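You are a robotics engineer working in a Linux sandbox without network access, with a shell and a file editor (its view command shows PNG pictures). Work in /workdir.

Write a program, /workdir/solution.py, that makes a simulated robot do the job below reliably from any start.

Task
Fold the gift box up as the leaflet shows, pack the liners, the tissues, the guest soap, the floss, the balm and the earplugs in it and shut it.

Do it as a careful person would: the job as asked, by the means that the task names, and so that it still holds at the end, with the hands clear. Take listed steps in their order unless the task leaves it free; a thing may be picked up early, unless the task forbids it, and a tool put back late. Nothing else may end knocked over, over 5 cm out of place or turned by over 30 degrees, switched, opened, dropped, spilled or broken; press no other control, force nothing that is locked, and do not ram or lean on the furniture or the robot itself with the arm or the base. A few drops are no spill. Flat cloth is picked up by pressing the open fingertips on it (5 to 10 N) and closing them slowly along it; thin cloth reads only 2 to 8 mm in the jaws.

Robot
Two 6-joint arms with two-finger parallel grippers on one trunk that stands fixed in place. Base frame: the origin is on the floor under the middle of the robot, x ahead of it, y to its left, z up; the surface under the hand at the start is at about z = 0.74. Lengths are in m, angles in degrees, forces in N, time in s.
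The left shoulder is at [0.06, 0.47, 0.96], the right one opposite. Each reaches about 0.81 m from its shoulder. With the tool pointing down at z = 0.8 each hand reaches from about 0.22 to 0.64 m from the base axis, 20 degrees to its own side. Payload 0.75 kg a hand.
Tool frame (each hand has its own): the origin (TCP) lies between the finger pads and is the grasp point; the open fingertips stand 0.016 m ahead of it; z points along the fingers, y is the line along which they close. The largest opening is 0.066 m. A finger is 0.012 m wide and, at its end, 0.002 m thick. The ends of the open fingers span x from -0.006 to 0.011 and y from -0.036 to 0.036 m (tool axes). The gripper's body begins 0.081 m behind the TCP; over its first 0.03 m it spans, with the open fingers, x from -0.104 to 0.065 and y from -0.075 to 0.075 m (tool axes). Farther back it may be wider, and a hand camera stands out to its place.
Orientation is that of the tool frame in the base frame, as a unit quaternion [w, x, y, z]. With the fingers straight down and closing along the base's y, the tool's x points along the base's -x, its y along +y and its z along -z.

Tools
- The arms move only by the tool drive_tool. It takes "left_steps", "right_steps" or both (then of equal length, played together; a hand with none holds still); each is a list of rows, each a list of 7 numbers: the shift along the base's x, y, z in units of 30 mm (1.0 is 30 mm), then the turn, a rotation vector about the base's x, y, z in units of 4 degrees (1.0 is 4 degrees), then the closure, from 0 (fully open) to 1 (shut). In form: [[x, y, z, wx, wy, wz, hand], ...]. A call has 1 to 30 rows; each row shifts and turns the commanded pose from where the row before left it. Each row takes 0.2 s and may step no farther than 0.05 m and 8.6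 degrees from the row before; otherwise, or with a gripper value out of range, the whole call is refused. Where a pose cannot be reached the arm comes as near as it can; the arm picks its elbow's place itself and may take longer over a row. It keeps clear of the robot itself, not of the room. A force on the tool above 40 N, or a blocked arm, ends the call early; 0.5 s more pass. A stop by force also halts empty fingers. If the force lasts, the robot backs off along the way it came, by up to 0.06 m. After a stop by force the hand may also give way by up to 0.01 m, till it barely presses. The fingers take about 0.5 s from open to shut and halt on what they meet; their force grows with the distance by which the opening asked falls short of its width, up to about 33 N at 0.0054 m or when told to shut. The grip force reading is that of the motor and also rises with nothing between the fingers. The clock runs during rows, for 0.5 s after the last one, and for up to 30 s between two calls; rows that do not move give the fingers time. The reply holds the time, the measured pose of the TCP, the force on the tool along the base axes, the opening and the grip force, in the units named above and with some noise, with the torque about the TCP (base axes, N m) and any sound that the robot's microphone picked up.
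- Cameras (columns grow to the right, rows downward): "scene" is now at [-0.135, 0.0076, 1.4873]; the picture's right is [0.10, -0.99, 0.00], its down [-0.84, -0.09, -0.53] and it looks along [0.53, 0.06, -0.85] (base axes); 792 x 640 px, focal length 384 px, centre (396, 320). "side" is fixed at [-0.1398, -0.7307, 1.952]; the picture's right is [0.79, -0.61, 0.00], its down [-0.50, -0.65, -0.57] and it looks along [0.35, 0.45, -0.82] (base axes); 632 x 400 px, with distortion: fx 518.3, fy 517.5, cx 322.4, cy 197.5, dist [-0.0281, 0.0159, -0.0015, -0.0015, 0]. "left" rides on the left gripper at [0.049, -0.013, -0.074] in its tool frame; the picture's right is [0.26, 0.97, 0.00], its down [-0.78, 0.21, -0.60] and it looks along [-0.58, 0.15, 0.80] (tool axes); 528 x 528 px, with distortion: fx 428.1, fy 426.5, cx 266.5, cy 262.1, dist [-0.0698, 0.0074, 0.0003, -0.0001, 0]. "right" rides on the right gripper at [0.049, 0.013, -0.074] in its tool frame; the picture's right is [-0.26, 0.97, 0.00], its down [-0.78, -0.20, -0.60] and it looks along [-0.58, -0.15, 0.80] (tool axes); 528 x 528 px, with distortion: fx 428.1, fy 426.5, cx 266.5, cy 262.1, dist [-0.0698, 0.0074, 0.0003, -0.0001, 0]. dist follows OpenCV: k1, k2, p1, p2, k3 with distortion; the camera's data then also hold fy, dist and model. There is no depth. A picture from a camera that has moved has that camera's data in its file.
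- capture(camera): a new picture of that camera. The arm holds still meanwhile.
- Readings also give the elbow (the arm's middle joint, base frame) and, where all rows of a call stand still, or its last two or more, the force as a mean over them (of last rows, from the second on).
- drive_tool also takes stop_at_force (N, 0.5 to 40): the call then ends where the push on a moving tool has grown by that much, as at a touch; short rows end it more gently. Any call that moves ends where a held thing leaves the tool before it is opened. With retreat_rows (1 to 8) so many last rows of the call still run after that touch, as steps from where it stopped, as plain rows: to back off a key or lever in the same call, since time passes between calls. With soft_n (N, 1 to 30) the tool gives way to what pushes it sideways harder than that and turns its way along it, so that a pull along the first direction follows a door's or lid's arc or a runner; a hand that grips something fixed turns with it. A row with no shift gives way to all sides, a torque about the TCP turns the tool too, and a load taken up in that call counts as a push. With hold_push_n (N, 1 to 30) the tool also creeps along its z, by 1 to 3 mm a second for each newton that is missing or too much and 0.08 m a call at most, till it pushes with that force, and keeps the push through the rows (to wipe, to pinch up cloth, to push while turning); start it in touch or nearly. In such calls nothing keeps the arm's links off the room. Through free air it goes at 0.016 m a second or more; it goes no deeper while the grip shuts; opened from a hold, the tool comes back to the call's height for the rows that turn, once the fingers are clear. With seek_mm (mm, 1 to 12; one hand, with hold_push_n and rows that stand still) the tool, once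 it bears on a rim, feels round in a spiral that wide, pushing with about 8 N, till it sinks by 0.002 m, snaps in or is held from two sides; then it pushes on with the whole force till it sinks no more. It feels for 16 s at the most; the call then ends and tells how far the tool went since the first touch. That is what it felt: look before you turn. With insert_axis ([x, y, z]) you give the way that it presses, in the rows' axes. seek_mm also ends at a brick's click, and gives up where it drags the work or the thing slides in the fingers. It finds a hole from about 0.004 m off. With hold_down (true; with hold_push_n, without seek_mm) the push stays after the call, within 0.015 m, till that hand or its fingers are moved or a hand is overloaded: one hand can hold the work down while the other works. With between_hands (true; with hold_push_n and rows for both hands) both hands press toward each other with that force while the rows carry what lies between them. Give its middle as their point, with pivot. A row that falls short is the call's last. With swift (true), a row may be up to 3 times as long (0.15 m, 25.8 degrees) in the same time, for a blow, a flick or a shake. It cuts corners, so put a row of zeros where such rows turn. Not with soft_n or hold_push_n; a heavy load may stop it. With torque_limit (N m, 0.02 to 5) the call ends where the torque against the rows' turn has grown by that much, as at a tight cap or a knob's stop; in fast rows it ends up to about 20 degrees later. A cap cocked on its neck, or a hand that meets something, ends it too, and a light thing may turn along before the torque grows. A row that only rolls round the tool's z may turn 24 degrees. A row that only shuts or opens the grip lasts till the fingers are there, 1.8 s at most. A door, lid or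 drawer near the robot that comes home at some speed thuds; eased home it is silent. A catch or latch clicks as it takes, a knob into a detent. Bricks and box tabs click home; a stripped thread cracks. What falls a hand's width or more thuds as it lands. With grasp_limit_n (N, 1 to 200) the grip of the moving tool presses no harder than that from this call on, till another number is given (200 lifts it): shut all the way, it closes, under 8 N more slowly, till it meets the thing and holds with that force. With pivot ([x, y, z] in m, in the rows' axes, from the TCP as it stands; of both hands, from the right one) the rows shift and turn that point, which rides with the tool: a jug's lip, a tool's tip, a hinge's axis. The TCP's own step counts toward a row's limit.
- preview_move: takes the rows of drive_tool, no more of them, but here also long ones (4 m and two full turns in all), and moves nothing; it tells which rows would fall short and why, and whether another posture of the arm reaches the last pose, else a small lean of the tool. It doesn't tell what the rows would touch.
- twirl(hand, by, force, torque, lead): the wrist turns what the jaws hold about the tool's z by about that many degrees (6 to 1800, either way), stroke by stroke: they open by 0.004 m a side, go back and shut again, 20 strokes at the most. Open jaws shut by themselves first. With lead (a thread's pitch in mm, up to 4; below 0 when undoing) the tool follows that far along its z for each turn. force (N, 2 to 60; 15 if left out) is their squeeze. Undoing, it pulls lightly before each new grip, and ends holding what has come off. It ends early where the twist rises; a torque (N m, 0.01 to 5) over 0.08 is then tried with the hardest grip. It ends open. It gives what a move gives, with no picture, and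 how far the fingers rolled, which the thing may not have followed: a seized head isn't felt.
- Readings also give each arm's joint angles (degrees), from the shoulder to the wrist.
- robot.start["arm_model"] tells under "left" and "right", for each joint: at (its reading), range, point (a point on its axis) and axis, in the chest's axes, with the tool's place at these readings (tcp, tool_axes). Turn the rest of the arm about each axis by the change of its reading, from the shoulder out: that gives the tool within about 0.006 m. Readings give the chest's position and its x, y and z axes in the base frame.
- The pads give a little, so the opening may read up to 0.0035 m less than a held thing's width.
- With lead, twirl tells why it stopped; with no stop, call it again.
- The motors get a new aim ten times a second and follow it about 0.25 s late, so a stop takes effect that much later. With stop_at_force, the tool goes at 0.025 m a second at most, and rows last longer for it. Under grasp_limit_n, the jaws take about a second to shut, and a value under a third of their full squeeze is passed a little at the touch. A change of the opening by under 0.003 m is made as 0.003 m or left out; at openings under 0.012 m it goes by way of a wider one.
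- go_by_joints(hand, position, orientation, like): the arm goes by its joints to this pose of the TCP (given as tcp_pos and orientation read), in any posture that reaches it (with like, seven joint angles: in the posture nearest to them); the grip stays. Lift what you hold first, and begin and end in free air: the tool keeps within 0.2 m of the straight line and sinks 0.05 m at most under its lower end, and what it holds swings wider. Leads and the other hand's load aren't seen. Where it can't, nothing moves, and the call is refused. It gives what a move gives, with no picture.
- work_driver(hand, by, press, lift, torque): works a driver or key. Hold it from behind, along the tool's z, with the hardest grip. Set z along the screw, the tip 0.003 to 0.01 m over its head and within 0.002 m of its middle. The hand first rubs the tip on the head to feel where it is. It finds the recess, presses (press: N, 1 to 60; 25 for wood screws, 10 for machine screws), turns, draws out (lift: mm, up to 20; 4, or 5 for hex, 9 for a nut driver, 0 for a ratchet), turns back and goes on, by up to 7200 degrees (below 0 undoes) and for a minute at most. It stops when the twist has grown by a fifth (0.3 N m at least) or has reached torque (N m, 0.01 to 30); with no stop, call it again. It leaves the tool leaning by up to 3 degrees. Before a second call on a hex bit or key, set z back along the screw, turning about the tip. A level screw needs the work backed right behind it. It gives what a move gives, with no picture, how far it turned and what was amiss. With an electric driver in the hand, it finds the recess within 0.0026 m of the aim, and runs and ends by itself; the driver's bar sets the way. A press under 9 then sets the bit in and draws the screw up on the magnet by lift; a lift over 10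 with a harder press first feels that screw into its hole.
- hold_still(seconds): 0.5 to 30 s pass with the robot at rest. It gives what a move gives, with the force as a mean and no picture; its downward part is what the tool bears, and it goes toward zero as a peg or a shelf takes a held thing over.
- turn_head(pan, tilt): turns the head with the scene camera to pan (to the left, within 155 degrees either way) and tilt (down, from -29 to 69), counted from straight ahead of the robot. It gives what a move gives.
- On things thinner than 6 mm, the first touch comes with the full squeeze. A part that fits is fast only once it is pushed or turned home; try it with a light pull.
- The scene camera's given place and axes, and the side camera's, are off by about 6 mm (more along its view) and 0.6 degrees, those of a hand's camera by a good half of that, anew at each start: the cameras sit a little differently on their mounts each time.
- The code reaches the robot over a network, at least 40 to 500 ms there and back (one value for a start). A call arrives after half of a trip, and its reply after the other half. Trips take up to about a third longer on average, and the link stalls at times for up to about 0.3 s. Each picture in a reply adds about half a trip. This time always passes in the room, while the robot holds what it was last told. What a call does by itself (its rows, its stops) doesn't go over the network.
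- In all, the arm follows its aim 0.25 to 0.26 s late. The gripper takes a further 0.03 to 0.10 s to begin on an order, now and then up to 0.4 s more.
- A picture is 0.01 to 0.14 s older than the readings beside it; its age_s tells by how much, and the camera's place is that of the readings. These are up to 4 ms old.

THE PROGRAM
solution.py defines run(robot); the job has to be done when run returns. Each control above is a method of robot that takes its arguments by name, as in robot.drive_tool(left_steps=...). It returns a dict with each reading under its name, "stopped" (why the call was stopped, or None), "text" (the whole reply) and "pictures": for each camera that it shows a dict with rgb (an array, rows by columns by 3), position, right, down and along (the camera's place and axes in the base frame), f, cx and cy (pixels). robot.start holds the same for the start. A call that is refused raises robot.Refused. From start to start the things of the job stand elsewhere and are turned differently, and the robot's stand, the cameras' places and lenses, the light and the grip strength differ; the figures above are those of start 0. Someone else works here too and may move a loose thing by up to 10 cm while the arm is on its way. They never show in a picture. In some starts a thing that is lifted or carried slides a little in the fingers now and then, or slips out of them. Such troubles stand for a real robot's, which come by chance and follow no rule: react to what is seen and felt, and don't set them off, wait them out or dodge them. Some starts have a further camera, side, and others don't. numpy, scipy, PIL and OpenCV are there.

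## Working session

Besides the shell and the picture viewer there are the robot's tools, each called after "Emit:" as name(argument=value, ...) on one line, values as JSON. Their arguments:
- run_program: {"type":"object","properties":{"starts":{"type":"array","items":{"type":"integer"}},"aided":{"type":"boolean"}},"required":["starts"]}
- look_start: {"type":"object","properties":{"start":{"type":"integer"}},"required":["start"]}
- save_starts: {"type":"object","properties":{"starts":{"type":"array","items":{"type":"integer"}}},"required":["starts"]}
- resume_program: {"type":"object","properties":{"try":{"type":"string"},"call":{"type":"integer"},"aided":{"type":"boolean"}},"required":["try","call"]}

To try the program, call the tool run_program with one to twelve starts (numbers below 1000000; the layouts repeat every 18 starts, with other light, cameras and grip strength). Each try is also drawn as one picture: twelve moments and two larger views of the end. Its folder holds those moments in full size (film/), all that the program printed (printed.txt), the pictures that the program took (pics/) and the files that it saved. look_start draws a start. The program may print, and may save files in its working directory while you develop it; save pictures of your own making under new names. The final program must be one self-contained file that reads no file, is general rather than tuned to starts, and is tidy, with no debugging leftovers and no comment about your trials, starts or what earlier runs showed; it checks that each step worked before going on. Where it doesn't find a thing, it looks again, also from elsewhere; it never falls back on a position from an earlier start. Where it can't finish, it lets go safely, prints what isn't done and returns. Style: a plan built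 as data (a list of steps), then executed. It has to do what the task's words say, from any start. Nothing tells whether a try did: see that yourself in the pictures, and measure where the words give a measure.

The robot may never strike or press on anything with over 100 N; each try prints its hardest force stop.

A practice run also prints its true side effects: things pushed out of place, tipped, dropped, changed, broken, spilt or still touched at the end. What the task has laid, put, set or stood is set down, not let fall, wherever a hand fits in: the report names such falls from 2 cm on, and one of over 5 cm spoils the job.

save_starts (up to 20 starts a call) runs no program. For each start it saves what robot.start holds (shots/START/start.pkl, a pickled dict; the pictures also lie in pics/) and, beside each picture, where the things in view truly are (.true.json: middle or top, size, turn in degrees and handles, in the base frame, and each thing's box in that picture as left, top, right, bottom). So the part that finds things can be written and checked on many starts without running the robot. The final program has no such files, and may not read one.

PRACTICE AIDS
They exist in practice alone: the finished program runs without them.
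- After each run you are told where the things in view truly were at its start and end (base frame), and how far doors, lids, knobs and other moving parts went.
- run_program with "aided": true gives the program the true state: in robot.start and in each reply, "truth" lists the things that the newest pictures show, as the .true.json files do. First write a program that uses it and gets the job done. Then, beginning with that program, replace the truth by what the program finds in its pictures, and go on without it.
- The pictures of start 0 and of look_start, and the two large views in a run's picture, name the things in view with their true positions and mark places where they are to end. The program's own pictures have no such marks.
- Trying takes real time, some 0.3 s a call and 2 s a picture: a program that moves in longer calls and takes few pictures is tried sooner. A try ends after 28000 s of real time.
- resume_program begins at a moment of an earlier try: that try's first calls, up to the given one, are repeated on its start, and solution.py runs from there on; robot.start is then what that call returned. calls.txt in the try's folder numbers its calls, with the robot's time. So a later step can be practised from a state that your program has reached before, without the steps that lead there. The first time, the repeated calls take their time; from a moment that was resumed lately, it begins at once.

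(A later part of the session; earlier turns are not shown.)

```bash
cd /workdir; cat src/e_hands.py; cat src/f_job.py
```

```text
# ------------------------------------------------------------ hand postures

TIP_WIDTH, TIP_THICKNESS = 9.6 * MM, 2 * MM


def hand_axes(closing, lean=(0, 0, 0)):
    """Tool axes: closing along a level direction, the wrist leaning by a level vector of so many degrees."""
    closing = unit(closing)
    upright = np.array([np.cross(closing, -UP), closing, -UP]).T
    return from_vector(np.cross(UP, lean)) @ upright


def fingertip_at(point, R, finger=0, gap=0.0, push=(0, 0, 0), flank=0):
    """The aim that has a finger's end over a point, its lowest corner level with it.

    finger is +1 or -1 along the tool's y, flank likewise along its x; 0 means the middle."""
    middle = R @ [FINGERTIP[0] + flank * TIP_WIDTH / 2, finger * gap / 2, FINGERTIP[2]]
    drop = (abs(R[2, 0]) + flank * R[2, 0]) * TIP_WIDTH / 2 + max(0.0, -R[2, 1] * finger if finger else abs(R[2, 1])) * TIP_THICKNESS
    return Aim(Pose(np.asarray(point) - middle + UP * drop, R), gap, push)


def reaching_axes(arm, point, least=0.0, swing=0.0, flip=1, closing=None):
    """Tool axes that lean toward the arm's shoulder, or so many degrees beside it, just enough to reach a point."""
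    inward = rot_z(swing) @ unit((arm.shoulder - point) * [1, 1, 0])
    for lean in np.arange(least, 50.0, 1.5):
        R = hand_axes(flip * (np.cross(inward, UP) if closing is None else closing), inward * lean)
        pose = fingertip_at(point, R).pose
        if arm.slack(pose) > 0.02 and arm.joints_for(pose)[1] < JOINT_RANGE[1, 1] - 3:
            break
    return R


# The gripper's rail, depth camera, hand camera and wrist, as ranges along the tool's axes.
GRIPPER = np.array([[[-25, 25], [-75, 75], [-111, -81]], [[-104, 0], [-25, 25], [-140, -81]],
                    [[0, 65], [-30, 30], [-110, -62]], [[-35, 35], [-45, 45], [-230, -111]]]) * MM
GRIPPER_POINTS = np.vstack([np.stack(np.meshgrid(*[span(*extent, 0.015) for extent in part]), -1).reshape(-1, 3) for part in GRIPPER])
DECK_FRONT, DECK_TOP = 0.18, 0.833


def hand_points(aim):
    """Points all over a gripper and its fingers."""
    fingers = [[x, s * (aim.gap / 2 + y), FINGERTIP[2] - h] for h in np.arange(0, 0.098, 0.008) for s in (1, -1)
               for x in (max(-0.002 - 0.371 * h, -0.018), min(0.0074 + 0.2 * h, 0.018)) for y in (0, TIP_THICKNESS + 0.43 * h)]
    return aim.pose(np.vstack([GRIPPER_POINTS, fingers]))


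def deck_clearance(points):
    return np.hypot(np.maximum(points[:, 0] - DECK_FRONT, 0), np.maximum(points[:, 2] - DECK_TOP, 0)).min()


def aim_of(leg):
    return leg[0] if isinstance(leg, tuple) else leg


def holding_aim(arm, spots, other_way, card):
    """Of the ways to press with both fingertips on one of the spots, each given with the widest gap
    that it allows, one that keeps clear of the other hand and the raised card."""
    other = cKDTree(np.vstack([hand_points(aim_of(leg)) for leg in other_way]))
    card = cKDTree(card) if len(card) else other
    best = (-np.inf, None)
    for rank, (spot, gap) in enumerate(spots):
        for swing, flip, least in itertools.product((0, -15, 15, -30, 30, -50, 50), (1, -1), (12, 24, 36)):
            aim = fingertip_at(spot, reaching_axes(arm, spot, least, swing, flip), gap=gap)
            if not arm.follows([aim, aim.shifted(UP * 0.09)]):
                continue
            points = hand_points(aim)
            room = min(other.query(points, distance_upper_bound=0.04)[0].min() / 0.035,
                       card.query(np.vstack([points, points + UP * 0.03]), distance_upper_bound=0.02)[0].min() / 0.013,
                       deck_clearance(points) / 0.015, (points[:len(GRIPPER_POINTS), 2].min() - TABLE) / 0.025, 1.0)
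            score = room - 0.03 * rank - 0.0005 * abs(swing) - 0.02 * (flip < 0) - 0.001 * least
            if score > best[0]:
                best = (score, aim)
    if best[0] < 0:
        raise Trouble('the box cannot be held where it lies')
    return best[1]


# ------------------------------------------------------------------ folding

SIDE_WIDTH, INNER_WIDTH = 50.5 * MM, 49 * MM
SIGN = {1: '+', -1: '-'}
CLEAR = TABLE + 0.11        # a TCP this high passes over the walls


def through(at, keys, counts):
    """The aims along straight stretches between rows of key values, so many to each stretch."""
    return [at(*(a + k / count * (b - a))) for a, b, count in zip(keys, keys[1:], counts) for k in range(1, count + 1)]


class Job:
    """The hands' work on the box."""

    def __init__(self, body, box):
        self.body, self.box, self.left, self.right = body, box, body.left, body.right

    def move(self, ways, **options):
        self.body.move(ways, **options)

    def other(self, arm):
        return self.left if arm is self.right else self.right

    @staticmethod
    def pressing(arm, aim, force, height=CLEAR):
        """The way down to an aim at which the fingers press."""
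        return arm.way_to(aim, height) + [(aim.shifted(UP * 0.01), 0.02), (aim, 0.004), aim.shifted(-UP * MM).pushing(-UP * force)]

    @staticmethod
    def lifting(arm, height=CLEAR):
        aim = arm.aim.pushing((0, 0, 0))
        return [(aim.shifted(UP * 0.01), 0.005), aim.shifted(UP * max(0.011, height - aim.pose.p[2]))]

    def stand_off(self, *arms, height=CLEAR):
        """Lifts hands off and takes them to their own sides."""
        self.move({arm: self.lifting(arm, height) for arm in arms})
        self.move({arm: arm.way_to(Aim(Pose((0.33, -0.12 + arm.side * 0.36, height + 0.04), DOWN), 0.04), height) for arm in arms})

    def hold(self, arm, spots, way, boxes=(), force=18):
        """Presses the box down at one of the spots, out of the way that the other hand will go."""
        card = np.vstack([box.raised_points() for box in (self.box, *boxes)])
        aim = holding_aim(arm, [(self.box.pose([x * MM, y * MM, CARD]), gap * MM) for x, y, gap in spots], way, card)
        self.move({arm: self.pressing(arm, aim, force)})

    def against(self, worker, way, share=0.7, **options):
        """Moves one hand while the other, which holds the box, pushes against it."""
        holder = self.other(worker)
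        rest = holder.aim.pushing(holder.aim.push * UP)
        counter = [rest.pushing(rest.push - share * aim_of(leg).push * [1, 1, 0]) for leg in way]
        self.move({worker: way, holder: counter}, **options)

    def drag(self, goal, spots):
        """Slides the box over the table under the hands."""
        axes = {arm: reaching_axes(arm, max(goal(spot), self.box.pose(spot), key=lambda p: np.linalg.norm(p - arm.shoulder)), 12)
                for arm, spot in spots.items()}
        self.move({arm: self.pressing(arm, fingertip_at(self.box.pose(spot), axes[arm]), 8) for arm, spot in spots.items()})
        ways = {arm: [] for arm in spots}
        for share in (0.1, 0.4, 0.7, 1.0):
            for arm, spot in spots.items():
                drag = 3 * unit(goal(spot) - self.box.pose(spot))
                ways[arm].append(fingertip_at(self.box.pose.toward(goal, share)(spot) - UP * MM, axes[arm], push=drag - 8 * UP))
        self.move(ways, step=0.01)
        self.box = Box(goal, self.box.folds)
        self.stand_off(*spots)

    def slide(self, arm, goal):
        """Slides the box under the hand that holds it."""
        motion = goal @ self.box.pose.inverse()
        push = arm.aim.push * UP * 0.6
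        self.move({arm: [arm.aim.pushing(push), Aim(motion @ arm.aim.pose, arm.aim.gap, push + 3 * unit(goal.p - self.box.pose.p))]}, step=0.01)
        self.move({arm: [arm.aim.pushing(push / 0.6)]})
        self.box = Box(goal, self.box.folds)

    def ear_way(self, end, s, peak=145):
        """Takes an ear's far end between the fingers, low down, and turns it well past square."""
        arm, name = self.right, end + ' ear' + SIGN[s]
        crease, first = Crease(self.box, name, s * 0.111), self.box.folds[name]
        sense = np.sign(crease.axis @ UP)

        def at(angle, limits, back=0.0, force=0.0):
            skew = np.clip(angle - np.interp(angle, [60, 140], [0, 22]), *limits) - angle
            R = hand_axes(-sense * crease.tangent(angle + skew) * [1, 1, 0])
            point = crease.outside(angle, 0.046) - (back + abs(np.sin(np.radians(skew))) * TIP_WIDTH / 2) * crease.tangent(angle)
            return fingertip_at(point, R, sense, 0.013 + 2 * back + 0.0002 * max(skew, 0), force * crease.tangent(angle))

        choices = [limits for cut in range(0, 55, 3) for limits in ((cut - 3, 180), (-10, 125 - cut))]
        limits = next((limits for limits in choices if arm.follows([at(first, limits, 9 * MM)] + [at(angle, limits) for angle in span(first, peak, 10)])), None)
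        if limits is None:
            raise Trouble('an ear is out of reach')
        start, last = at(first, limits, 9 * MM), at(65, limits, 9 * MM)
        return ([start.shifted(crease.axis * sense * 0.045), (start, 0.012)]
                + [at(angle, limits, force=np.interp(angle, [0, 140], [0.5, 2])) for angle in span(first, peak, 6.4)] + [at(peak, limits, force=2)] * 4
                + [at(angle, limits) for angle in span(peak, 85, 10)] + [last, last.shifted(UP * 0.07)])

    def work(self, arm, way, height=CLEAR):
        self.move({arm: arm.way_to(aim_of(way[0]), height)})
        self.against(arm, way)

    def across(self, crease):
        """The box's axis that runs across a crease, and which finger is the outer one when they close along it."""
        closing = self.box.pose.R @ np.round(np.abs(self.box.pose.R.T @ crease.out))
        return closing, np.sign(closing @ crease.out)

    def pry_ways(self, name, width, along, peak, push, lift, roll=0.2):
        """The ways to press a finger's pad against a flat panel's edge, and to flick the panel up by it."""
        crease = Crease(self.box, name, along)
        closing, finger = self.across(crease)

        def at(angle, beyond=0.0, radial=0.0, down=0.0):
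            force = -radial * crease.radial(angle) + min(angle / 25, 1) * lift * crease.tangent(angle) - down * UP
            return fingertip_at(crease.outside(angle, width + beyond), hand_axes(closing, crease.out * (3 - roll * angle)), finger, 0.055, force)

        touch = [at(0, 6 * MM).shifted(UP * 0.03), (at(0, 6 * MM).shifted(UP * 0.01), 0.02), (at(0, 6 * MM, down=4), 0.004),
                 (at(0, 0, 3, 4), 0.003), at(0, 0, push, 4)]
        flick = ([at(0, 0, push, 4)] * 2 + [at(angle, 0, push) for angle in span(0, peak, np.degrees(7 * MM / width))]
                 + [at(peak, 0, push), at(peak * 0.83, 0, push), at(peak * 0.67, 0, push / 2), at(peak * 0.55, 0, 1), at(peak * 0.42, 10 * MM)])
        return touch, flick + [flick[-1].shifted(UP * 0.04)]

    def pry(self, arm, name, touch, flick):
        out = Crease(self.box, name).out
        self.work(arm, touch)
        miss = out * (out @ (arm.pose.p - arm.aim.pose.p))
        self.against(arm, [aim.shifted(miss) for aim in flick])

    def side_way(self, s, peak=147):
        """Takes a side by its raised edge and bends it over as far as it goes, so that it springs back to upright."""
        name = 'side' + SIGN[s]
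        crease, first = Crease(self.box, name, -0.01), self.box.folds[name]

        def at(angle, share=1.0):
            R = hand_axes(self.box.pose.R[:, 0], crease.out * np.interp(angle, [40, 90], [2, 12]))
            if angle < 80:
                point = crease.outside(angle, SIDE_WIDTH) - 11 * MM * UP
                point[2] = max(point[2], TABLE + MM)
            else:
                point = crease.outside(angle, SIDE_WIDTH - 10 * MM)
            force = np.interp(angle, [0, 90], [2, 4.5]) * crease.tangent(angle) - np.interp(angle, [30, 70], [4, 0]) * crease.radial(angle)
            return fingertip_at(point, R, s, np.interp(angle, [70, 125], [0.055, 0.02]), force * share)

        start, last = at(first, 0).shifted(crease.out * 0.012), at(70, 0)
        return ([start.shifted(UP * 0.04), (start, 0.01), (at(first), 0.004)] + [at(angle) for angle in span(first, peak, 7)]
                + [at(peak, share=4)] * 12 + [at(peak)] + [at(angle, 0) for angle in span(peak, 70, 9)] + [last.shifted(UP * 0.05)])

    def side_grip(self, arm, s, along=0.0, lean=0.0):
        """The aim, with open fingers, at which they would close on an upright side."""
        upright = self.box.changed({'side' + SIGN[s]: 90})
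        R = hand_axes(self.box.pose.R[:, 0] * -arm.side, self.box.pose.R[:, 1] * arm.side * lean)
        return fingertip_at(upright.frames()['side' + SIGN[s]]([s * 0.126, along, CARD / 2]), R, gap=0.04)

    def straighten_way(self, arm, s):
        """Pinches a side, which leaves it as upright as its crease will stay."""
        grip = self.side_grip(arm, s)
        return [grip.shifted(UP * 0.05), (grip, 0.015)] + [grip.opened(0)] * 6 + [grip] * 3 + [grip.shifted(UP * 0.05)]

    def front_state(self, front, rolled):
        inner = np.interp(rolled, [0, 60, 130, 180], [0, 58, 115, 90])
        return self.box.changed({'front': front, 'rim': rolled - inner, 'inner': inner})

    def tilt_ways(self, arm, name, s, along, peak=72, lean=45):
        """Takes a side by its top and tips the floor up about the crease of a wall that the other hand keeps flat.
        The first way ends where the crease is slack again, the second lays the box down."""
        crease = Crease(self.box, name)
        R = hand_axes(self.box.pose.R[:, 0] * -arm.side, -crease.out * lean)
        upright = self.box.changed({'side' + SIGN[s]: 88})
        grip = fingertip_at(upright.frames()['side' + SIGN[s]]([s * 0.126, along, CARD / 2]), R, gap=0.04)

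        def at(angle, force=0.0):
            return Aim(about(crease.origin, crease.axis, -angle) @ grip.pose, 0.0, force * (turn(crease.axis, -angle) @ UP))

        rest = 0.5 * peak
        return ([grip.shifted(UP * 0.05), (grip, 0.015)] + [at(0)] * 4 + [at(angle, min(angle / 10, 2)) for angle in span(0, peak, 5)]
                + [at(peak, 2)] * 6 + [at(angle) for angle in span(peak, rest, 6)],
                [at(angle) for angle in span(rest, 0, 5)] + [grip] * 3 + [grip.shifted(UP * 0.07)])

    def curl_way(self):
        """With one fingertip on the front wall and the other finger under the inner wall's edge, rolls the wall top
        far over, so that it stays curled."""
        front, rim = self.box.folds['front'], self.box.folds['rim'] + self.box.folds['inner']
        forward = self.box.pose.R[:, 1]

        def at(front, rim, slope, wider, raised, force):
            frames = self.box.changed({'front': front, 'rim': rim, 'inner': 0}).frames()
            point = frames['front']([-0.01, 0.117, CARD + raised * MM])
            R = hand_axes(forward, forward * (90 - slope))
            gap = (frames['inner']([0, 0.1823, 0]) - point) @ R[:, 1] + wider * MM
            return fingertip_at(point, R, -1, min(gap, OPENING), -UP * force)

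        slope = max(63, front + rim + 25)
        keys = np.array([[front, rim, slope, 12, 6, 0], [front, rim, slope, 0, 0, 3], [front - 8, 85, 134, 0, 0, 7], [15, 131, 146, 0, 0, 5]])
        start, last = at(*keys[0]), at(front - 8, 72, 105, 22, 5, 0)
        return ([start.shifted(-start.pose.R[:, 2] * 0.07), (start, 0.015)] + through(at, keys, (2, 12, 7)) + [at(*keys[-1])] * 8
                + [at(front - 8, 85, 125, 4, 0, 2), last, last.shifted(UP * 0.07)])

    def lock_way(self):
        """Leans the curled inner wall over with one finger, stands the front wall up with the other, presses the
        inner wall down over the ears, and squeezes the two walls together."""
        first = [self.box.folds[name] for name in ('front', 'rim', 'inner')]
        forward, across = self.box.pose.R[:, 1], self.box.pose.R[:, 0]

        def at(front, rim, inner, radius, wider, inward, down):
            state = self.box.changed({'front': front, 'rim': rim, 'inner': inner})
            crease = Crease(state, 'inner')
            point = crease.outside(inner, radius * MM)
            lean = np.interp(front + rim + inner, [147, 185, 230, 270], [50, 17, 6, 0])
            R = hand_axes(forward, forward * lean - across * np.interp(lean, [0, 25], [20, 8]))
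            wall = Crease(state, 'front')
            normal = -wall.tangent(front)
            gap = np.clip((wall.outside(front, 0) - point) @ normal / (R[:, 1] @ normal) + wider * MM, 0, OPENING)
            return fingertip_at(point, R, -1, gap, -inward * forward - down * UP)

        keys = np.array([[*first, 38, 22, 0, 0], [48, 94, 2, 40, 8, 1, 1], [58, 86, 2, 41, 0, 3, 0], [84, 64, 0, 42, -1, 4, 0],
                         [89, 80, 12, 42, 0, 0, 5], [90, 80, 38, 44, 1, 0, 6], [90, 80, 65, 48, 3, 0, 8], [90, 65, 115, 48, 2, 0, 2]])
        way = through(at, keys, (6, 2, 5, 5, 4, 4, 4))
        start = at(*keys[0]).shifted(forward * 0.012)
        return [start.shifted(UP * 0.03), (start, 0.015)] + way + [way[-1].opened(0)] * 5

    def wing_way(self, s, slope, peak=150, cone=20, depth=18):
        """Takes a wing's front corner between the fingers and rolls it over toward the lid."""
        arm, name = self.right, 'wing' + SIGN[s]
        first, lid = self.box.folds[name], self.box.folds['lid']

        def at(angle, flip, slope=slope, gap=0.0):
            frame = self.box.changed({'back': slope - lid, name: angle}).frames()[name]
            along = frame.R @ rot_z(s * cone) @ [0, 1, 0]
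            closing = flip * frame.R[:, 2]
            R = np.array([np.cross(closing, along), closing, along]).T
            return Aim(Pose(frame([s * 0.127, -0.252 + depth * MM, CARD / 2]) - R @ (FINGERTIP * [1, 0, 1]), R), gap)

        def way(flip):
            start, last = at(first, flip, self.box.folds['back'] + lid, 0.05), at(80, flip, gap=0.03)
            return ([start.shifted(-start.pose.R[:, 2] * 0.05), (start, 0.015)] + [start.opened(0)] * 4
                    + [at(angle, flip) for angle in span(first, peak, 6.4)] + [at(peak, flip)] * 5
                    + [at(angle, flip) for angle in span(peak, 80, 8)] + [last] * 3 + [last.shifted(-last.pose.R[:, 2] * 0.06)])

        return [way(flip) for flip in (1, -1)]

    def lid_aim(self, box, slope, x=0.0, reach=0.2358, overlap=0.024, lean=None, gap=0.06):
        """The aim that has the edge of the straight lid lying on the rear finger's pad."""
        forward = box.pose.R[:, 1]
        R = hand_axes(forward * [1, 1, 0], -unit(forward * [1, 1, 0]) * (np.clip(80 - slope, 0, 55) if lean is None else lean))
        edge = Crease(box, 'back', x).outside(slope, reach)
        return Aim(Pose(edge + overlap * R[:, 2] - R @ [FINGERTIP[0], -gap / 2, FINGERTIP[2]], R), gap)

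    def raise_lid(self, tip=14):
        """One hand tips the box forward by a side; the other gets a finger under the flap and swings the lid up."""
        holder, arm = self.left, self.right
        grip = self.side_grip(holder, -1, -0.02, 32)

        def tipped(angle):
            return about(self.box.pose([0, HALF_DEPTH, 0]), self.box.pose.R[:, 0], -angle)

        def held(angle, force=0.0):
            return Aim(tipped(angle) @ grip.pose, 0.0, -UP * force)

        def at(angle, slope):
            return self.lid_aim(Box(tipped(angle) @ self.box.pose), slope)

        start = at(tip, -3).shifted(-self.box.pose.R[:, 1] * 0.05)
        self.move({holder: holder.way_to(grip, CLEAR) + [(grip, 0.015)] + [held(0)] * 4 + [held(angle) for angle in span(0, tip, 3)],
                   arm: arm.way_to(start, CLEAR)})
        self.note('tipped')
        keys = np.array([[tip, -3, 0], [tip, 2, 0], [0, 26, 3], [0, 40, 9], [0, 97, 6]])
        self.move({arm: [start, (at(tip, -3), 0.015)]})
        self.note('under')
        self.move({arm: through(lambda angle, slope, _: at(angle, slope), keys, (2, 7, 4, 12)) + [at(0, 97)] * 4,
                   holder: through(lambda angle, _, force: held(angle, force), keys, (2, 7, 4, 12))})
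        self.note('up')
        self.move({arm: [at(0, slope) for slope in span(97, 35, 7)] + [at(0, 35).shifted(-self.box.pose.R[:, 1] * 0.05)]})
        self.note('down')
        self.move({holder: [held(0)] + [grip] * 3 + [grip.shifted(UP * 0.07)]})
```

```bash
cd /workdir; cat src/d_sight.py; cat src/x_dev.py; cat exp.py
```

```text
# ------------------------------------------------------------------- sight

class Picture:
    """A camera's picture with its lens and its pose."""

    def __init__(self, data):
        self.rgb = np.asarray(data['rgb'])[..., :3].astype(np.float32)
        self.height, self.width = self.rgb.shape[:2]
        self.focal = np.array([data['f'], data.get('fy', data['f'])], float)
        self.centre = np.array([data['cx'], data['cy']], float)
        self.dist = np.array(data.get('dist', np.zeros(5)), float)
        axes = np.transpose([data['right'], data['down'], data['along']])
        self.given = self.pose = Pose(data['position'], Rotation.from_matrix(axes).as_matrix())
        self.arm = self.joints = None
        soft = gaussian_filter(self.rgb, (0.6, 0.6, 0))
        self.bright = soft.max(2)
        self.red = 300 * (soft[..., 0] - soft[..., 1]) / (soft.sum(2) + 60)

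    def project(self, points, pose=None):
        pose = pose or self.pose
        q = (np.asarray(points) - pose.p) @ pose.R
        depth = np.maximum(q[..., 2], 1e-3)
        x, y = np.clip(q[..., 0] / depth, -1.6, 1.6), np.clip(q[..., 1] / depth, -1.6, 1.6)
        k1, k2, p1, p2, k3 = self.dist
        r2 = x * x + y * y
        scale = 1 + r2 * (k1 + r2 * (k2 + r2 * k3))
        bent = np.stack([x * scale + 2 * p1 * x * y + p2 * (r2 + 2 * x * x),
                         y * scale + p1 * (r2 + 2 * y * y) + 2 * p2 * x * y], -1)
        return bent * self.focal + self.centre

    def on_plane(self, pixels, height):
        """Where the pixels' rays meet a level plane."""
        matrix = np.array([[self.focal[0], 0, self.centre[0]], [0, self.focal[1], self.centre[1]], [0, 0, 1]])
        flat = cv2.undistortPoints(np.asarray(pixels, float).reshape(-1, 1, 2), matrix, self.dist).reshape(-1, 2)
        rays = np.c_[flat, np.ones(len(flat))] @ self.pose.R.T
        return self.pose.p + rays * ((height - self.pose.p[2]) / np.minimum(rays[:, 2:], -1e-3))

    def shows(self, pixels, margin=3):
        return np.all((pixels > margin) & (pixels < [self.width - 1 - margin, self.height - 1 - margin]), -1)

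    def card_masks(self):
        """Pixels of the card's colour, and dark ones (the robot), behind which anything may be."""
        level = np.percentile(self.bright, 85)
        dark = cv2.morphologyEx((self.bright < 0.42 * level).astype(np.uint8), cv2.MORPH_OPEN, np.ones((5, 5)))
        red, green, blue = np.moveaxis(gaussian_filter(self.rgb, (1, 1, 0)), 2, 0)
        card = (self.red > 9) & (blue - green > -0.55 * (red - green)) & (dark == 0)
        return card, dark > 0


def sample(image, pixels, order=1):
    return map_coordinates(image, [pixels[..., 1], pixels[..., 0]], order=order, mode='nearest')


def find_steps(image, pixels, normals, reach, blind=None):
    """The steepest fall of an image along each normal: where it is and how steep."""
    offsets = np.arange(-reach - 1, reach + 1.01, 0.25)
    probes = pixels[:, None] + normals[:, None] * offsets[None, :, None]
    values = sample(image, probes)
    fall = values[:, :-4] - values[:, 4:]
    if blind is not None:
        fall = fall * (sample(blind, probes[:, 2:-2], 0) == 0)
    best, peak = fall.argmax(1), fall.max(1)
    near = np.abs(np.arange(fall.shape[1]) - best[:, None]) < 8
    weight = np.clip(fall - 0.6 * peak[:, None], 0, None) * near
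    shift = weight @ offsets[2:-2] / (weight.sum(1) + 1e-9)
    return pixels + normals * shift[:, None], peak


def search_blank(picture):
    """The flat blank's pose by trying its outline at every turn and place on the table, and the match."""
    cell = 4 * MM
    xs, ys = np.arange(-0.15, 1.0, cell), np.arange(-0.95, 0.7, cell)
    grid = np.stack([*np.meshgrid(xs, ys), np.full((len(ys), len(xs)), TABLE)], -1)
    pixels = picture.project(grid)
    card, dark = picture.card_masks()
    evidence = sample(np.where(card, 1.0, np.where(dark, 0.0, -1.0)), pixels) * picture.shows(pixels)
    mask, corner = flat_mask(cell, 0.025)
    shape = mask - 0.5 * (cv2.dilate(mask, np.ones((11, 11), np.uint8)) - mask)
    half, best = 92, (-np.inf, None)
    for yaw in np.arange(-180, 180, 3.0):
        R = rot_z(yaw)[:2, :2]
        template = cv2.warpAffine(shape.astype(np.float32), np.c_[R, R @ corner / cell + half], (2 * half + 1,) * 2)
        scores = cv2.matchTemplate(evidence.astype(np.float32), template, cv2.TM_CCORR)
        _, score, _, (column, row) = cv2.minMaxLoc(scores)
        if score > best[0]:
            best = (score, on_table(xs[column + half], ys[row + half], yaw))
    return best[1], best[0] / mask.sum()


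def match_flat(picture, blank, reaches):
    """Fits the camera's pose to the flat blank's edges. Gives the matches and their typical miss in pixels."""
    points, normals = FLAT_EDGES
    start = blank.inverse() @ picture.pose
    blind = cv2.dilate(picture.card_masks()[1].astype(np.uint8), np.ones((7, 7), np.uint8))
    change = np.zeros(6)

    def camera(v):
        return Pose(start.p + v[3:] * MM, from_vector(v[:3]) @ start.R)

    for reach in reaches:
        pixels = picture.project(points, camera(change))
        across = unit(picture.project(points + 1e-4 * normals, camera(change)) - pixels)
        found, peak = find_steps(picture.red, pixels, across, reach, blind)
        good = picture.shows(pixels, 5) & (peak > 3.5)
        if good.sum() < 25:
            return None, np.inf
        matches = points[good], found[good], across[good]

        def misses(v):
            return np.r_[edge_misses(picture, camera(v), matches), v[:3] * reach * 0.04, v[3:] * reach * 0.012]

        change = least_squares(misses, change, loss='cauchy', f_scale=max(0.3, reach / 5), max_nfev=15).x
    return matches, np.median(np.abs(edge_misses(picture, camera(change), matches)))


def edge_misses(picture, camera, matches):
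    points, found, across = matches
    return np.sum((picture.project(points, camera) - found) * across, 1)


def finger_edges():
    """Points on the open fingers' outline as a hand's camera sees it, with the outline's direction."""
    points, directions = [], []
    for s in (1, -1):
        far, near = np.array([-2.16, s * 33.14, 16.6]), np.array([7.36, s * 33.1, 16.4])
        outer = np.array([7.36, s * 36.96, 16.4])
        far_edge, outer_edge = np.array([-0.371, s * 0.105, -1]), np.array([0.201, s * 0.433, -1])
        points += [far + far_edge * t for t in np.linspace(3, 30, 10)]
        points += [far + (near - far) * t for t in np.linspace(0.15, 0.85, 8)]
        points += [outer + outer_edge * t for t in np.linspace(3, 14, 8)]
        directions += [s * far_edge] * 10 + [s * (far - near)] * 8 + [-s * outer_edge] * 8
    return np.array(points) * MM, unit(directions) * MM


def match_fingers(arm, pictures):
    """Finds the open fingers, the only thing that is dark in all of a hand's pictures."""
    picture, brightest = pictures[0], np.max([p.bright for p in pictures], 0)
    points, directions = finger_edges()
    darkness = -np.minimum(brightest, 0.6 * np.percentile(brightest, 70))
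    errors = arm.errors.copy()

    def outline(errors):
        pixels = picture.project(points, arm.mount(errors))
        along = unit(picture.project(points + 0.1 * directions, arm.mount(errors)) - pixels)
        return pixels, np.c_[-along[:, 1], along[:, 0]]

    shifts = np.stack(np.meshgrid(*[np.arange(-12, 12.1, 1.0)] * 3), -1).reshape(-1, 3)
    errors[9:12] = 0
    across = outline(errors)[1]
    tried = picture.project(points[None] - shifts[:, None] * MM, arm.mount(errors))
    errors[9:12] = shifts[np.argmax((sample(darkness, tried - 4 * across) - sample(darkness, tried + 4 * across)).sum(1))]
    for reach in (7, 4, 3):
        pixels, across = outline(errors)
        found, peak = find_steps(darkness, pixels, across, reach)
        good = picture.shows(pixels) & (peak > 10)
        matches = points[good], found[good], across[good]

        def misses(shift):
            return np.r_[edge_misses(picture, arm.mount(np.r_[errors[:9], shift]), matches), 0.05 * shift]

        errors[9:12] = least_squares(misses, errors[9:12], loss='cauchy', f_scale=max(0.5, reach / 4)).x
    return matches


ERROR_SPREAD = np.array([1.2, 0.7, 0.8, 3.5, 2.0, 2.5, 0.25, 0.25, 0.25, 4.0, 4.0, 4.0, 3.0, 3.0, 2.0, 0.3, 0.3])


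def calibrate(arms, views, blank, fingers):
    """Fits the arms' errors and the blank's pose to all matched hand pictures. Gives the pose and the misses."""
    first = np.array([blank.p[0] / MM, blank.p[1] / MM, yaw_of(blank)])
    bent = [picture.joints + FLEX * picture.arm.loads(picture.joints) for picture, _ in views]

    def view_misses(x):
        back = on_table(x[0] * MM, x[1] * MM, x[2]).inverse()
        errors = dict(zip(arms, x[3:].reshape(len(arms), -1)))
        ends = {arm: (back @ arm.base(errors[arm]), arm.mount(errors[arm])) for arm in arms}
        for (picture, matches), q in zip(views, bent):
            base, mount = ends[picture.arm]
            yield edge_misses(picture, base @ picture.arm.forward(q + errors[picture.arm][:6]) @ mount, matches)

    def misses(x):
        parts = [miss * min(1.0, np.sqrt(40 / len(miss))) for miss in view_misses(x)] + [(x[:3] - first) / [30, 30, 6]]
        for arm, errors in zip(arms, x[3:].reshape(len(arms), -1)):
            parts.append(errors / ERROR_SPREAD)
            if arm in fingers:
                picture, matches = fingers[arm]
                parts.append(0.7 * edge_misses(picture, arm.mount(errors), matches))
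        return np.concatenate(parts)

    x = least_squares(misses, np.r_[first, np.concatenate([arm.errors for arm in arms])], loss='soft_l1', max_nfev=20).x
    for arm, errors in zip(arms, x[3:].reshape(len(arms), -1)):
        arm.errors = errors
    return on_table(x[0] * MM, x[1] * MM, x[2]), [np.median(np.abs(miss)) for miss in view_misses(x)]


# ---- development harness
import pickle, os, time, sys
np.set_printoptions(precision=1, suppress=True, linewidth=200)
_log = None
def log(*a):
    global _log
    _log = _log or open('log.txt', 'w')
    print(*a, file=_log, flush=True)

class Counting:
    def __init__(self, robot, n=0):
        self.robot, self.n, self.start, self.Refused, self.truth = robot, n, robot.start, robot.Refused, None
    def __getattr__(self, name):
        def call(**k):
            r = getattr(self.robot, name)(**k); self.n += 1
            if 'truth' in r: self.truth = r['truth']
            odd = [l for l in r.get('text', '').splitlines() if not re.match(r'(clock|left|right|chest|head pan|stops so far)', l)]
            if odd and name != 'capture': log('   #%d %s:' % (self.n, name), ' | '.join(odd)[:300])
            return r
        return call

def save(body, name, **more):
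    S = dict(n=body.robot.n, arms={k: dict(a.__dict__) for k, a in body.arms.items()}, **more)
    def plain(o):
        if isinstance(o, Pose): return ('Pose', o.p, o.R)
        if isinstance(o, Aim): return ('Aim', plain(o.pose), o.gap, o.push)
        if isinstance(o, Box): return ('Box', plain(o.pose), o.folds)
        if isinstance(o, dict): return {k: plain(v) for k, v in o.items()}
        return o
    pickle.dump(plain(S), open(name + '.pkl', 'wb')); log('saved', name, 'at call', body.robot.n)

def unplain(o):
    if isinstance(o, tuple) and len(o) and isinstance(o[0], str) and o[0] == 'Pose': return Pose(o[1], o[2])
    if isinstance(o, tuple) and len(o) and isinstance(o[0], str) and o[0] == 'Box': return Box(unplain(o[1]), o[2])
    if isinstance(o, tuple) and len(o) and isinstance(o[0], str) and o[0] == 'Aim': return Aim(unplain(o[1]), o[2], o[3])
    if isinstance(o, dict): return {k: unplain(v) for k, v in o.items()}
    return o

def restore(robot, path):
    S = unplain(pickle.load(open('/workdir/runs/' + path + '.pkl', 'rb')))
    body = Body.__new__(Body); body.robot = Counting(robot, S['n']); body.stops = []
    body.arms = {k: Arm(k) for k in S['arms']}; body.left, body.right = body.arms['left'], body.arms['right']
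    for k, a in body.arms.items(): a.__dict__.update(S['arms'][k]); a.aim = a.aim if isinstance(a.aim, Aim) else Aim(a.aim, OPENING)
    return body, S

SHORT = {'front wall': 'front', 'wall top': 'rim', 'inner wall': 'inner', 'back wall': 'back', 'lid': 'lid', 'lid flap': 'flap'}
for _w, _s in (('left', '+'), ('right', '-')):
    SHORT.update({_w + ' side': 'side' + _s, _w + ' front ear': 'front ear' + _s, _w + ' back ear': 'back ear' + _s, _w + ' lid wing': 'wing' + _s})

def true_state(body):
    T = {t['name']: t for t in body.robot.truth or []}
    folds = {SHORT[n[9:]]: t['now'] for n, t in T.items() if 'now' in t}
    return T.get('gift box'), folds

def peek(body, tag='', cams=('scene',)):
    folds = {}; b = None
    for c in cams:
        body.robot.capture(camera=c); bb, f = true_state(body); folds.update(f); b = bb or b
    log(tag, 'call', body.robot.n, 'box', b and (b['centre'], b['yaw'], b['tilt']), {k: v for k, v in folds.items() if abs(v) > 0.5})
    return folds

def look(body, arm):
    p = Picture(body.robot.capture(camera=arm.name)['pictures'][arm.name]); p.arm = arm
    p.joints = arm.refined(arm.joints, p.given @ arm.drawn_mount.inverse()); p.pose = arm.true_pose(p.joints) @ arm.mount()
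    return p

def dev_calibrate(body, count=7):
    blank, _ = search_blank(Picture(body.robot.start['pictures']['scene']))
    parks = {a: Pose((0.33, 0.42 * a.side, 1.02), DOWN) for a in body.arms.values()}
    for a in parks: body.send_to(a, parks[a])
    rng = np.random.default_rng(1); views = []; fing = {}; arms = list(body.arms.values())
    for arm in (body.right, body.left):
        k = 0
        while k < count:
            R = from_vector(np.r_[rng.uniform(-40, 40, 2), 0]) @ rot_z(rng.uniform(-90, 90) - arm.side * 30) @ DOWN
            cam = Pose((0, 0, 0), R) @ arm.mount()
            if cam.R[2, 2] > -0.65: continue
            tgt = blank([rng.uniform(-.07, .07), rng.uniform(0.05, 0.13), 0])
            pose = Pose(tgt - cam.R[:, 2] * (rng.uniform(0.2, 0.33) if k > 1 else .34) - cam.p, R); q = arm.joints_for(pose); p = pose.p
            if not arm.reaches(pose) or q[2] < 35 or not 25 < q[4] < 112 or abs(q[3]) > 70 or abs(q[5]) > 130 or p[2] < .83 or not .28 < p[0] < .47 or not .27 < (p - .2 * R[:, 2])[0] < .5: continue
            body.move({arm: [Aim(pose, OPENING)] * 3}); pic = look(body, arm)
            m, miss = match_flat(pic, blank, (60, 45, 30, 20, 12, 6, 3, 2) if k < 2 else (25, 12, 6, 3, 2))
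            log(arm.name, 'servo', (arm.pose.p - pose.p) / MM, 'miss', miss)
            if miss < .4: views.append((pic, m)); k += 1; blank, ms = calibrate(arms, views, blank, fing)
        pics = [v[0] for v in views if v[0].arm is arm]; fing[arm] = (pics[0], match_fingers(arm, pics))
        body.move({arm: [Aim(parks[arm], OPENING)]})
    blank, ms = calibrate(arms, views, blank, fing); log(np.array(ms) * 10, blank.p / MM, yaw_of(blank)); log(body.left.errors, body.right.errors)
    return blank


def tip(arm, finger=0):
    return arm.pose([FINGERTIP[0], finger * arm.gap / 2, FINGERTIP[2]])

def true_box(body, box, cams=('scene',), tag=''):
    T = {}
    for c in cams:
        body.robot.capture(camera=c); T.update({t['name']: t for t in body.robot.truth})
    folds = {SHORT[n[9:]]: t['now'] for n, t in T.items() if 'now' in t}
    new = box.changed(folds); b = T.get('gift box')
    if b:
        pts = [(SHORT[n[9:]], np.array(t['centre'])) for n, t in T.items() if 'now' in t]
        fr = Box(Pose(), new.folds).frames()
        def mid(n): o = PANELS[n][3]; return fr[n]((o.min(0) + o.max(0)) / 2)
        pts = [(mid(n), c) for n, c in pts if n in ('front', 'back', 'lid', 'flap', 'side+', 'side-', 'rim')] + [(np.zeros(3), np.array(b['centre']))] * 2
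        y0 = wrap(b['yaw'] + 180)
        x = least_squares(lambda v: np.r_[np.concatenate([(on_table(*v)(m) - c)[:2] / MM for m, c in pts]), v[2] - y0], [*b['centre'][:2], y0], loss='soft_l1').x
        new.pose = on_table(*x)
    log(tag, 'call', body.robot.n, 'box', new.pose.p[:2] / MM, round(yaw_of(new.pose), 1), 'tilt', b and b['tilt'], {k: v for k, v in folds.items() if abs(v) > 0.5})
    return new

def clearance(a, b):
    A, B = hand_points(a), hand_points(b)
    return round(cKDTree(A).query(B)[0].min() / MM), round(deck_clearance(np.vstack([A, B])) / MM)

WR = []
class DevJob(Job):
    cams = ('scene',)
    def move(self, ways, **o):
        n = max(len(w) for w in ways.values()); cs = []
        for i in range(n):
            g = lambda arm: (lambda a: a[0] if isinstance(a, tuple) else a)(ways[arm][min(i, len(ways[arm]) - 1)]) if arm in ways else arm.aim
            cs.append(clearance(g(self.left), g(self.right)))
        cs = np.array(cs)
        if cs.min() < 12: log('   CLOSE hands/deck', cs.min(0), 'at', cs.argmin(0), 'of', n)
        for arm, w in ways.items():
            bad = [i for i, a in enumerate(w) if not arm.reaches((a[0] if isinstance(a, tuple) else a).pose)]
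            if bad: log('   UNREACHABLE', arm.name, bad)
        n = len(self.body.stops)
        try: self.body.move(ways, **o)
        finally:
            for w in self.body.stops[n:]: log('   STOP', w[:150])
            r = self.body.reply
            WR.append({k: (a.joints.copy(), a.force.copy(), np.array(r[k + '_moment']), a.inverse(a.told), a.sure) for k, a in self.body.arms.items()})
            pickle.dump(WR, open('wr.pkl', 'wb'))
    def note(self, tag, cams=None):
        L, R = self.left, self.right
        log('  ', tag, 't', round(self.body.reply['clock']), 'L', (L.pose.p - L.aim.pose.p) / MM, L.force, round(L.gap / MM), 'R', (R.pose.p - R.aim.pose.p) / MM, R.force, round(R.gap / MM),
            [l for l in self.body.reply['text'].splitlines() if 'sound' in l.lower() or 'click' in l.lower()])
        return true_box(self.body, self.box, cams or self.cams, '     ')
    def see(self, tag='', cams=None):
        self.box = true_box(self.body, self.box, cams or self.cams, tag)
    def save(self, name): save(self.body, name, box=self.box)
def resume(robot, path):
    body, S = restore(robot, path); return DevJob(body, S['box'])

def errs(j): log('   err', *[(a.pose.p - a.aim.pose.p) / MM for a in (j.left, j.right)])
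def run(robot):
    j=resume(robot,'059_start16/lid'); L,R=j.left,j.right
    j.cams=('scene',); j.move({L:j.lifting(L)}); j.see('begin')
    j.raise_lid(); j.see('end'); j.save('lid')
```

```bash
cd /workdir; cat off.py; cat t23.py; cat t26.py; cat show.py; cat lg; ls runs | tail -5; nproc; free -g
```

```text
# offline harness
exec(''.join(open(f).read() for f in sorted(__import__('glob').glob('/workdir/src/[a-x]_*.py'))))
class FakeBody:
    def __init__(s):
        s.left,s.right=Arm('left'),Arm('right'); s.arms={'left':s.left,'right':s.right}
def ojob(x,y,yaw=0,folds={}): return Job(FakeBody(),Box(on_table(x,y,yaw),folds))
def report(tag,j,holder,spots,way,boxes=()):
    t=time.time(); card=np.vstack([b.raised_points() for b in (j.box,*boxes)]); w=j.other(holder)
    try: a=holding_aim(holder,[(j.box.pose([x*MM,y*MM,CARD]),g*MM) for x,y,g in spots],way,card)
    except Trouble as e: print(tag,e); return
    c=np.array([clearance(a,aim_of(l)) for l in way]); z=-a.pose.R[:,2]
    print(tag,'spot',j.box.pose.inverse()(a.pose([FINGERTIP[0],0,FINGERTIP[2]]))[:2]/MM,'lean %.0f az %.0f'%(np.degrees(np.arccos(z[2])),np.degrees(np.arctan2(z[1],z[0]))),'flip',np.sign(a.pose.R[:,0]@(z*[1,1,0])),'hands/deck',c.min(0),'card',round(cKDTree(card).query(hand_points(a))[0].min()/MM) if len(card) else 0,'unreach',[i for i,l in enumerate(way) if not w.reaches(aim_of(l).pose)],len(way),'%.1fs'%(time.time()-t))
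exec(open('off.py').read())
F={'side+':75,'side-':75,'front ear+':76,'front ear-':76,'back ear+':72,'back ear-':72}
def show(j,arm,way):
    for l in way:
        a=aim_of(l); P=hand_points(a); z=-(j.box.pose.R.T@a.pose.R[:,2])
        print(j.box.pose.inverse()(a.pose([[FINGERTIP[0],s*a.gap/2,FINGERTIP[2]] for s in (-1,1)]))[:,1:].ravel()/MM, round(a.gap/MM),'lean %.0f'%np.degrees(np.arctan2(z[1],z[2])),'low',round((P[:len(GRIPPER_POINTS),2].min()-TABLE)/MM),'deck',round(deck_clearance(P)/MM), arm.reaches(a.pose), arm.joints_for(a.pose))
if __name__=='__main__':
    j=ojob(.354,-.215,4,F); t,f=j.pry_ways('front',.1058,-.02,36,5,1.2,0.); show(j,j.left,t+f); report('pry',j,j.right,[(0,-20,60)],t+f)
    j=ojob(.354,-.215,4,{**F,'front':12}); w=j.raise_front_way(); show(j,j.left,w[::3]); report('raise',j,j.right,[(0,-20,60),(0,-45,50)],w)
    j=ojob(.354,-.215,4,{**F,'front':45,'rim':2}); w=j.curl_way(); show(j,j.right,w)
    j=ojob(.335,-.13,0,{**F,'front':38,'rim':62,'inner':10}); w=j.lock_way(); show(j,j.left,w); report('lock',j,j.right,[(0,-45,50),(0,-55,35)],w)
exec(open('t23.py').read().split("if __name__")[0])
F={'side+':89,'side-':89,'front ear+':90,'front ear-':90,'back ear+':75,'back ear-':66,'front':90,'rim':81,'inner':98}
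for x,y in ((.38,-.13),(.35,-.13),(.35,-.16)):
  j=ojob(x,y,0,F)
  for al,peak,lean in ((-.01,45,55),(.0,45,50)):
    a,b=j.tilt_ways(j.left,'back',-1,al,peak,lean)
    c=Crease(j.box,'back'); boxes=[Box(about(c.origin,c.axis,-t)@j.box.pose,{**F,'back':t,'back ear+':88,'back ear-':88}) for t in (20,peak)]
    print(x,y,al); show(j,j.left,a[1:17:5]); report('tilt',j,j.right,[(0,-100,40),(0,-105,30)],a,boxes)
    print('card',cKDTree(j.box.raised_points()).query(hand_points(aim_of(a[1]))[:len(GRIPPER_POINTS)])[0].min()/MM, cKDTree(j.box.frames()['rim'](PANEL_POINTS['rim'])).query(hand_points(aim_of(a[1])))[0].min()/MM)
import sys,glob,cv2,numpy as np,os
# show.py pattern cols scale [first last]  -> v/a.png from the newest run (or RUN=...)
d=os.environ.get('RUN') or sorted(glob.glob('/workdir/runs/*'),key=os.path.getmtime)[-1]
F=sorted(f for p in sys.argv[1].split(',') for f in glob.glob(f'{d}/pics/*{p}*.png') if '/000_' not in f); cols=int(sys.argv[2]); sc=float(sys.argv[3])
if len(sys.argv)>4: F=eval('F['+sys.argv[4]+']') if ':' in sys.argv[4] else [F[int(i)] for i in sys.argv[4].split(',')]
ims=[]
for f in F:
    im=cv2.imread(f)
    if 'left' in f or 'right' in f: im=cv2.rotate(im,cv2.ROTATE_180)
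    elif 'scene' in f:
        c=eval(os.environ.get('CROP','(330,130,680,480)')); im=im[c[1]:c[3],c[0]:c[2]]
    im=cv2.resize(im,(int(528*sc),int(528*sc)),interpolation=cv2.INTER_AREA if im.shape[0]>528*sc else cv2.INTER_CUBIC); cv2.putText(im,os.path.basename(f)[:-4],(3,14),0,.5,(0,255,255),1); ims.append(im)
while len(ims)%cols: ims.append(ims[0]*0)
cv2.imwrite('/workdir/v/a.png',np.vstack([np.hstack(ims[i:i+cols]) for i in range(0,len(ims),cols)]))
#!/bin/bash
cat $(ls -dt /workdir/runs/* | head -1)/log.txt
056_start16
057_start16
058_start16
059_start16
060_start16
2
               total        used        free      shared  buff/cache   available
Mem:               3           0           3           0           0           3
Swap:              0           0           0
```

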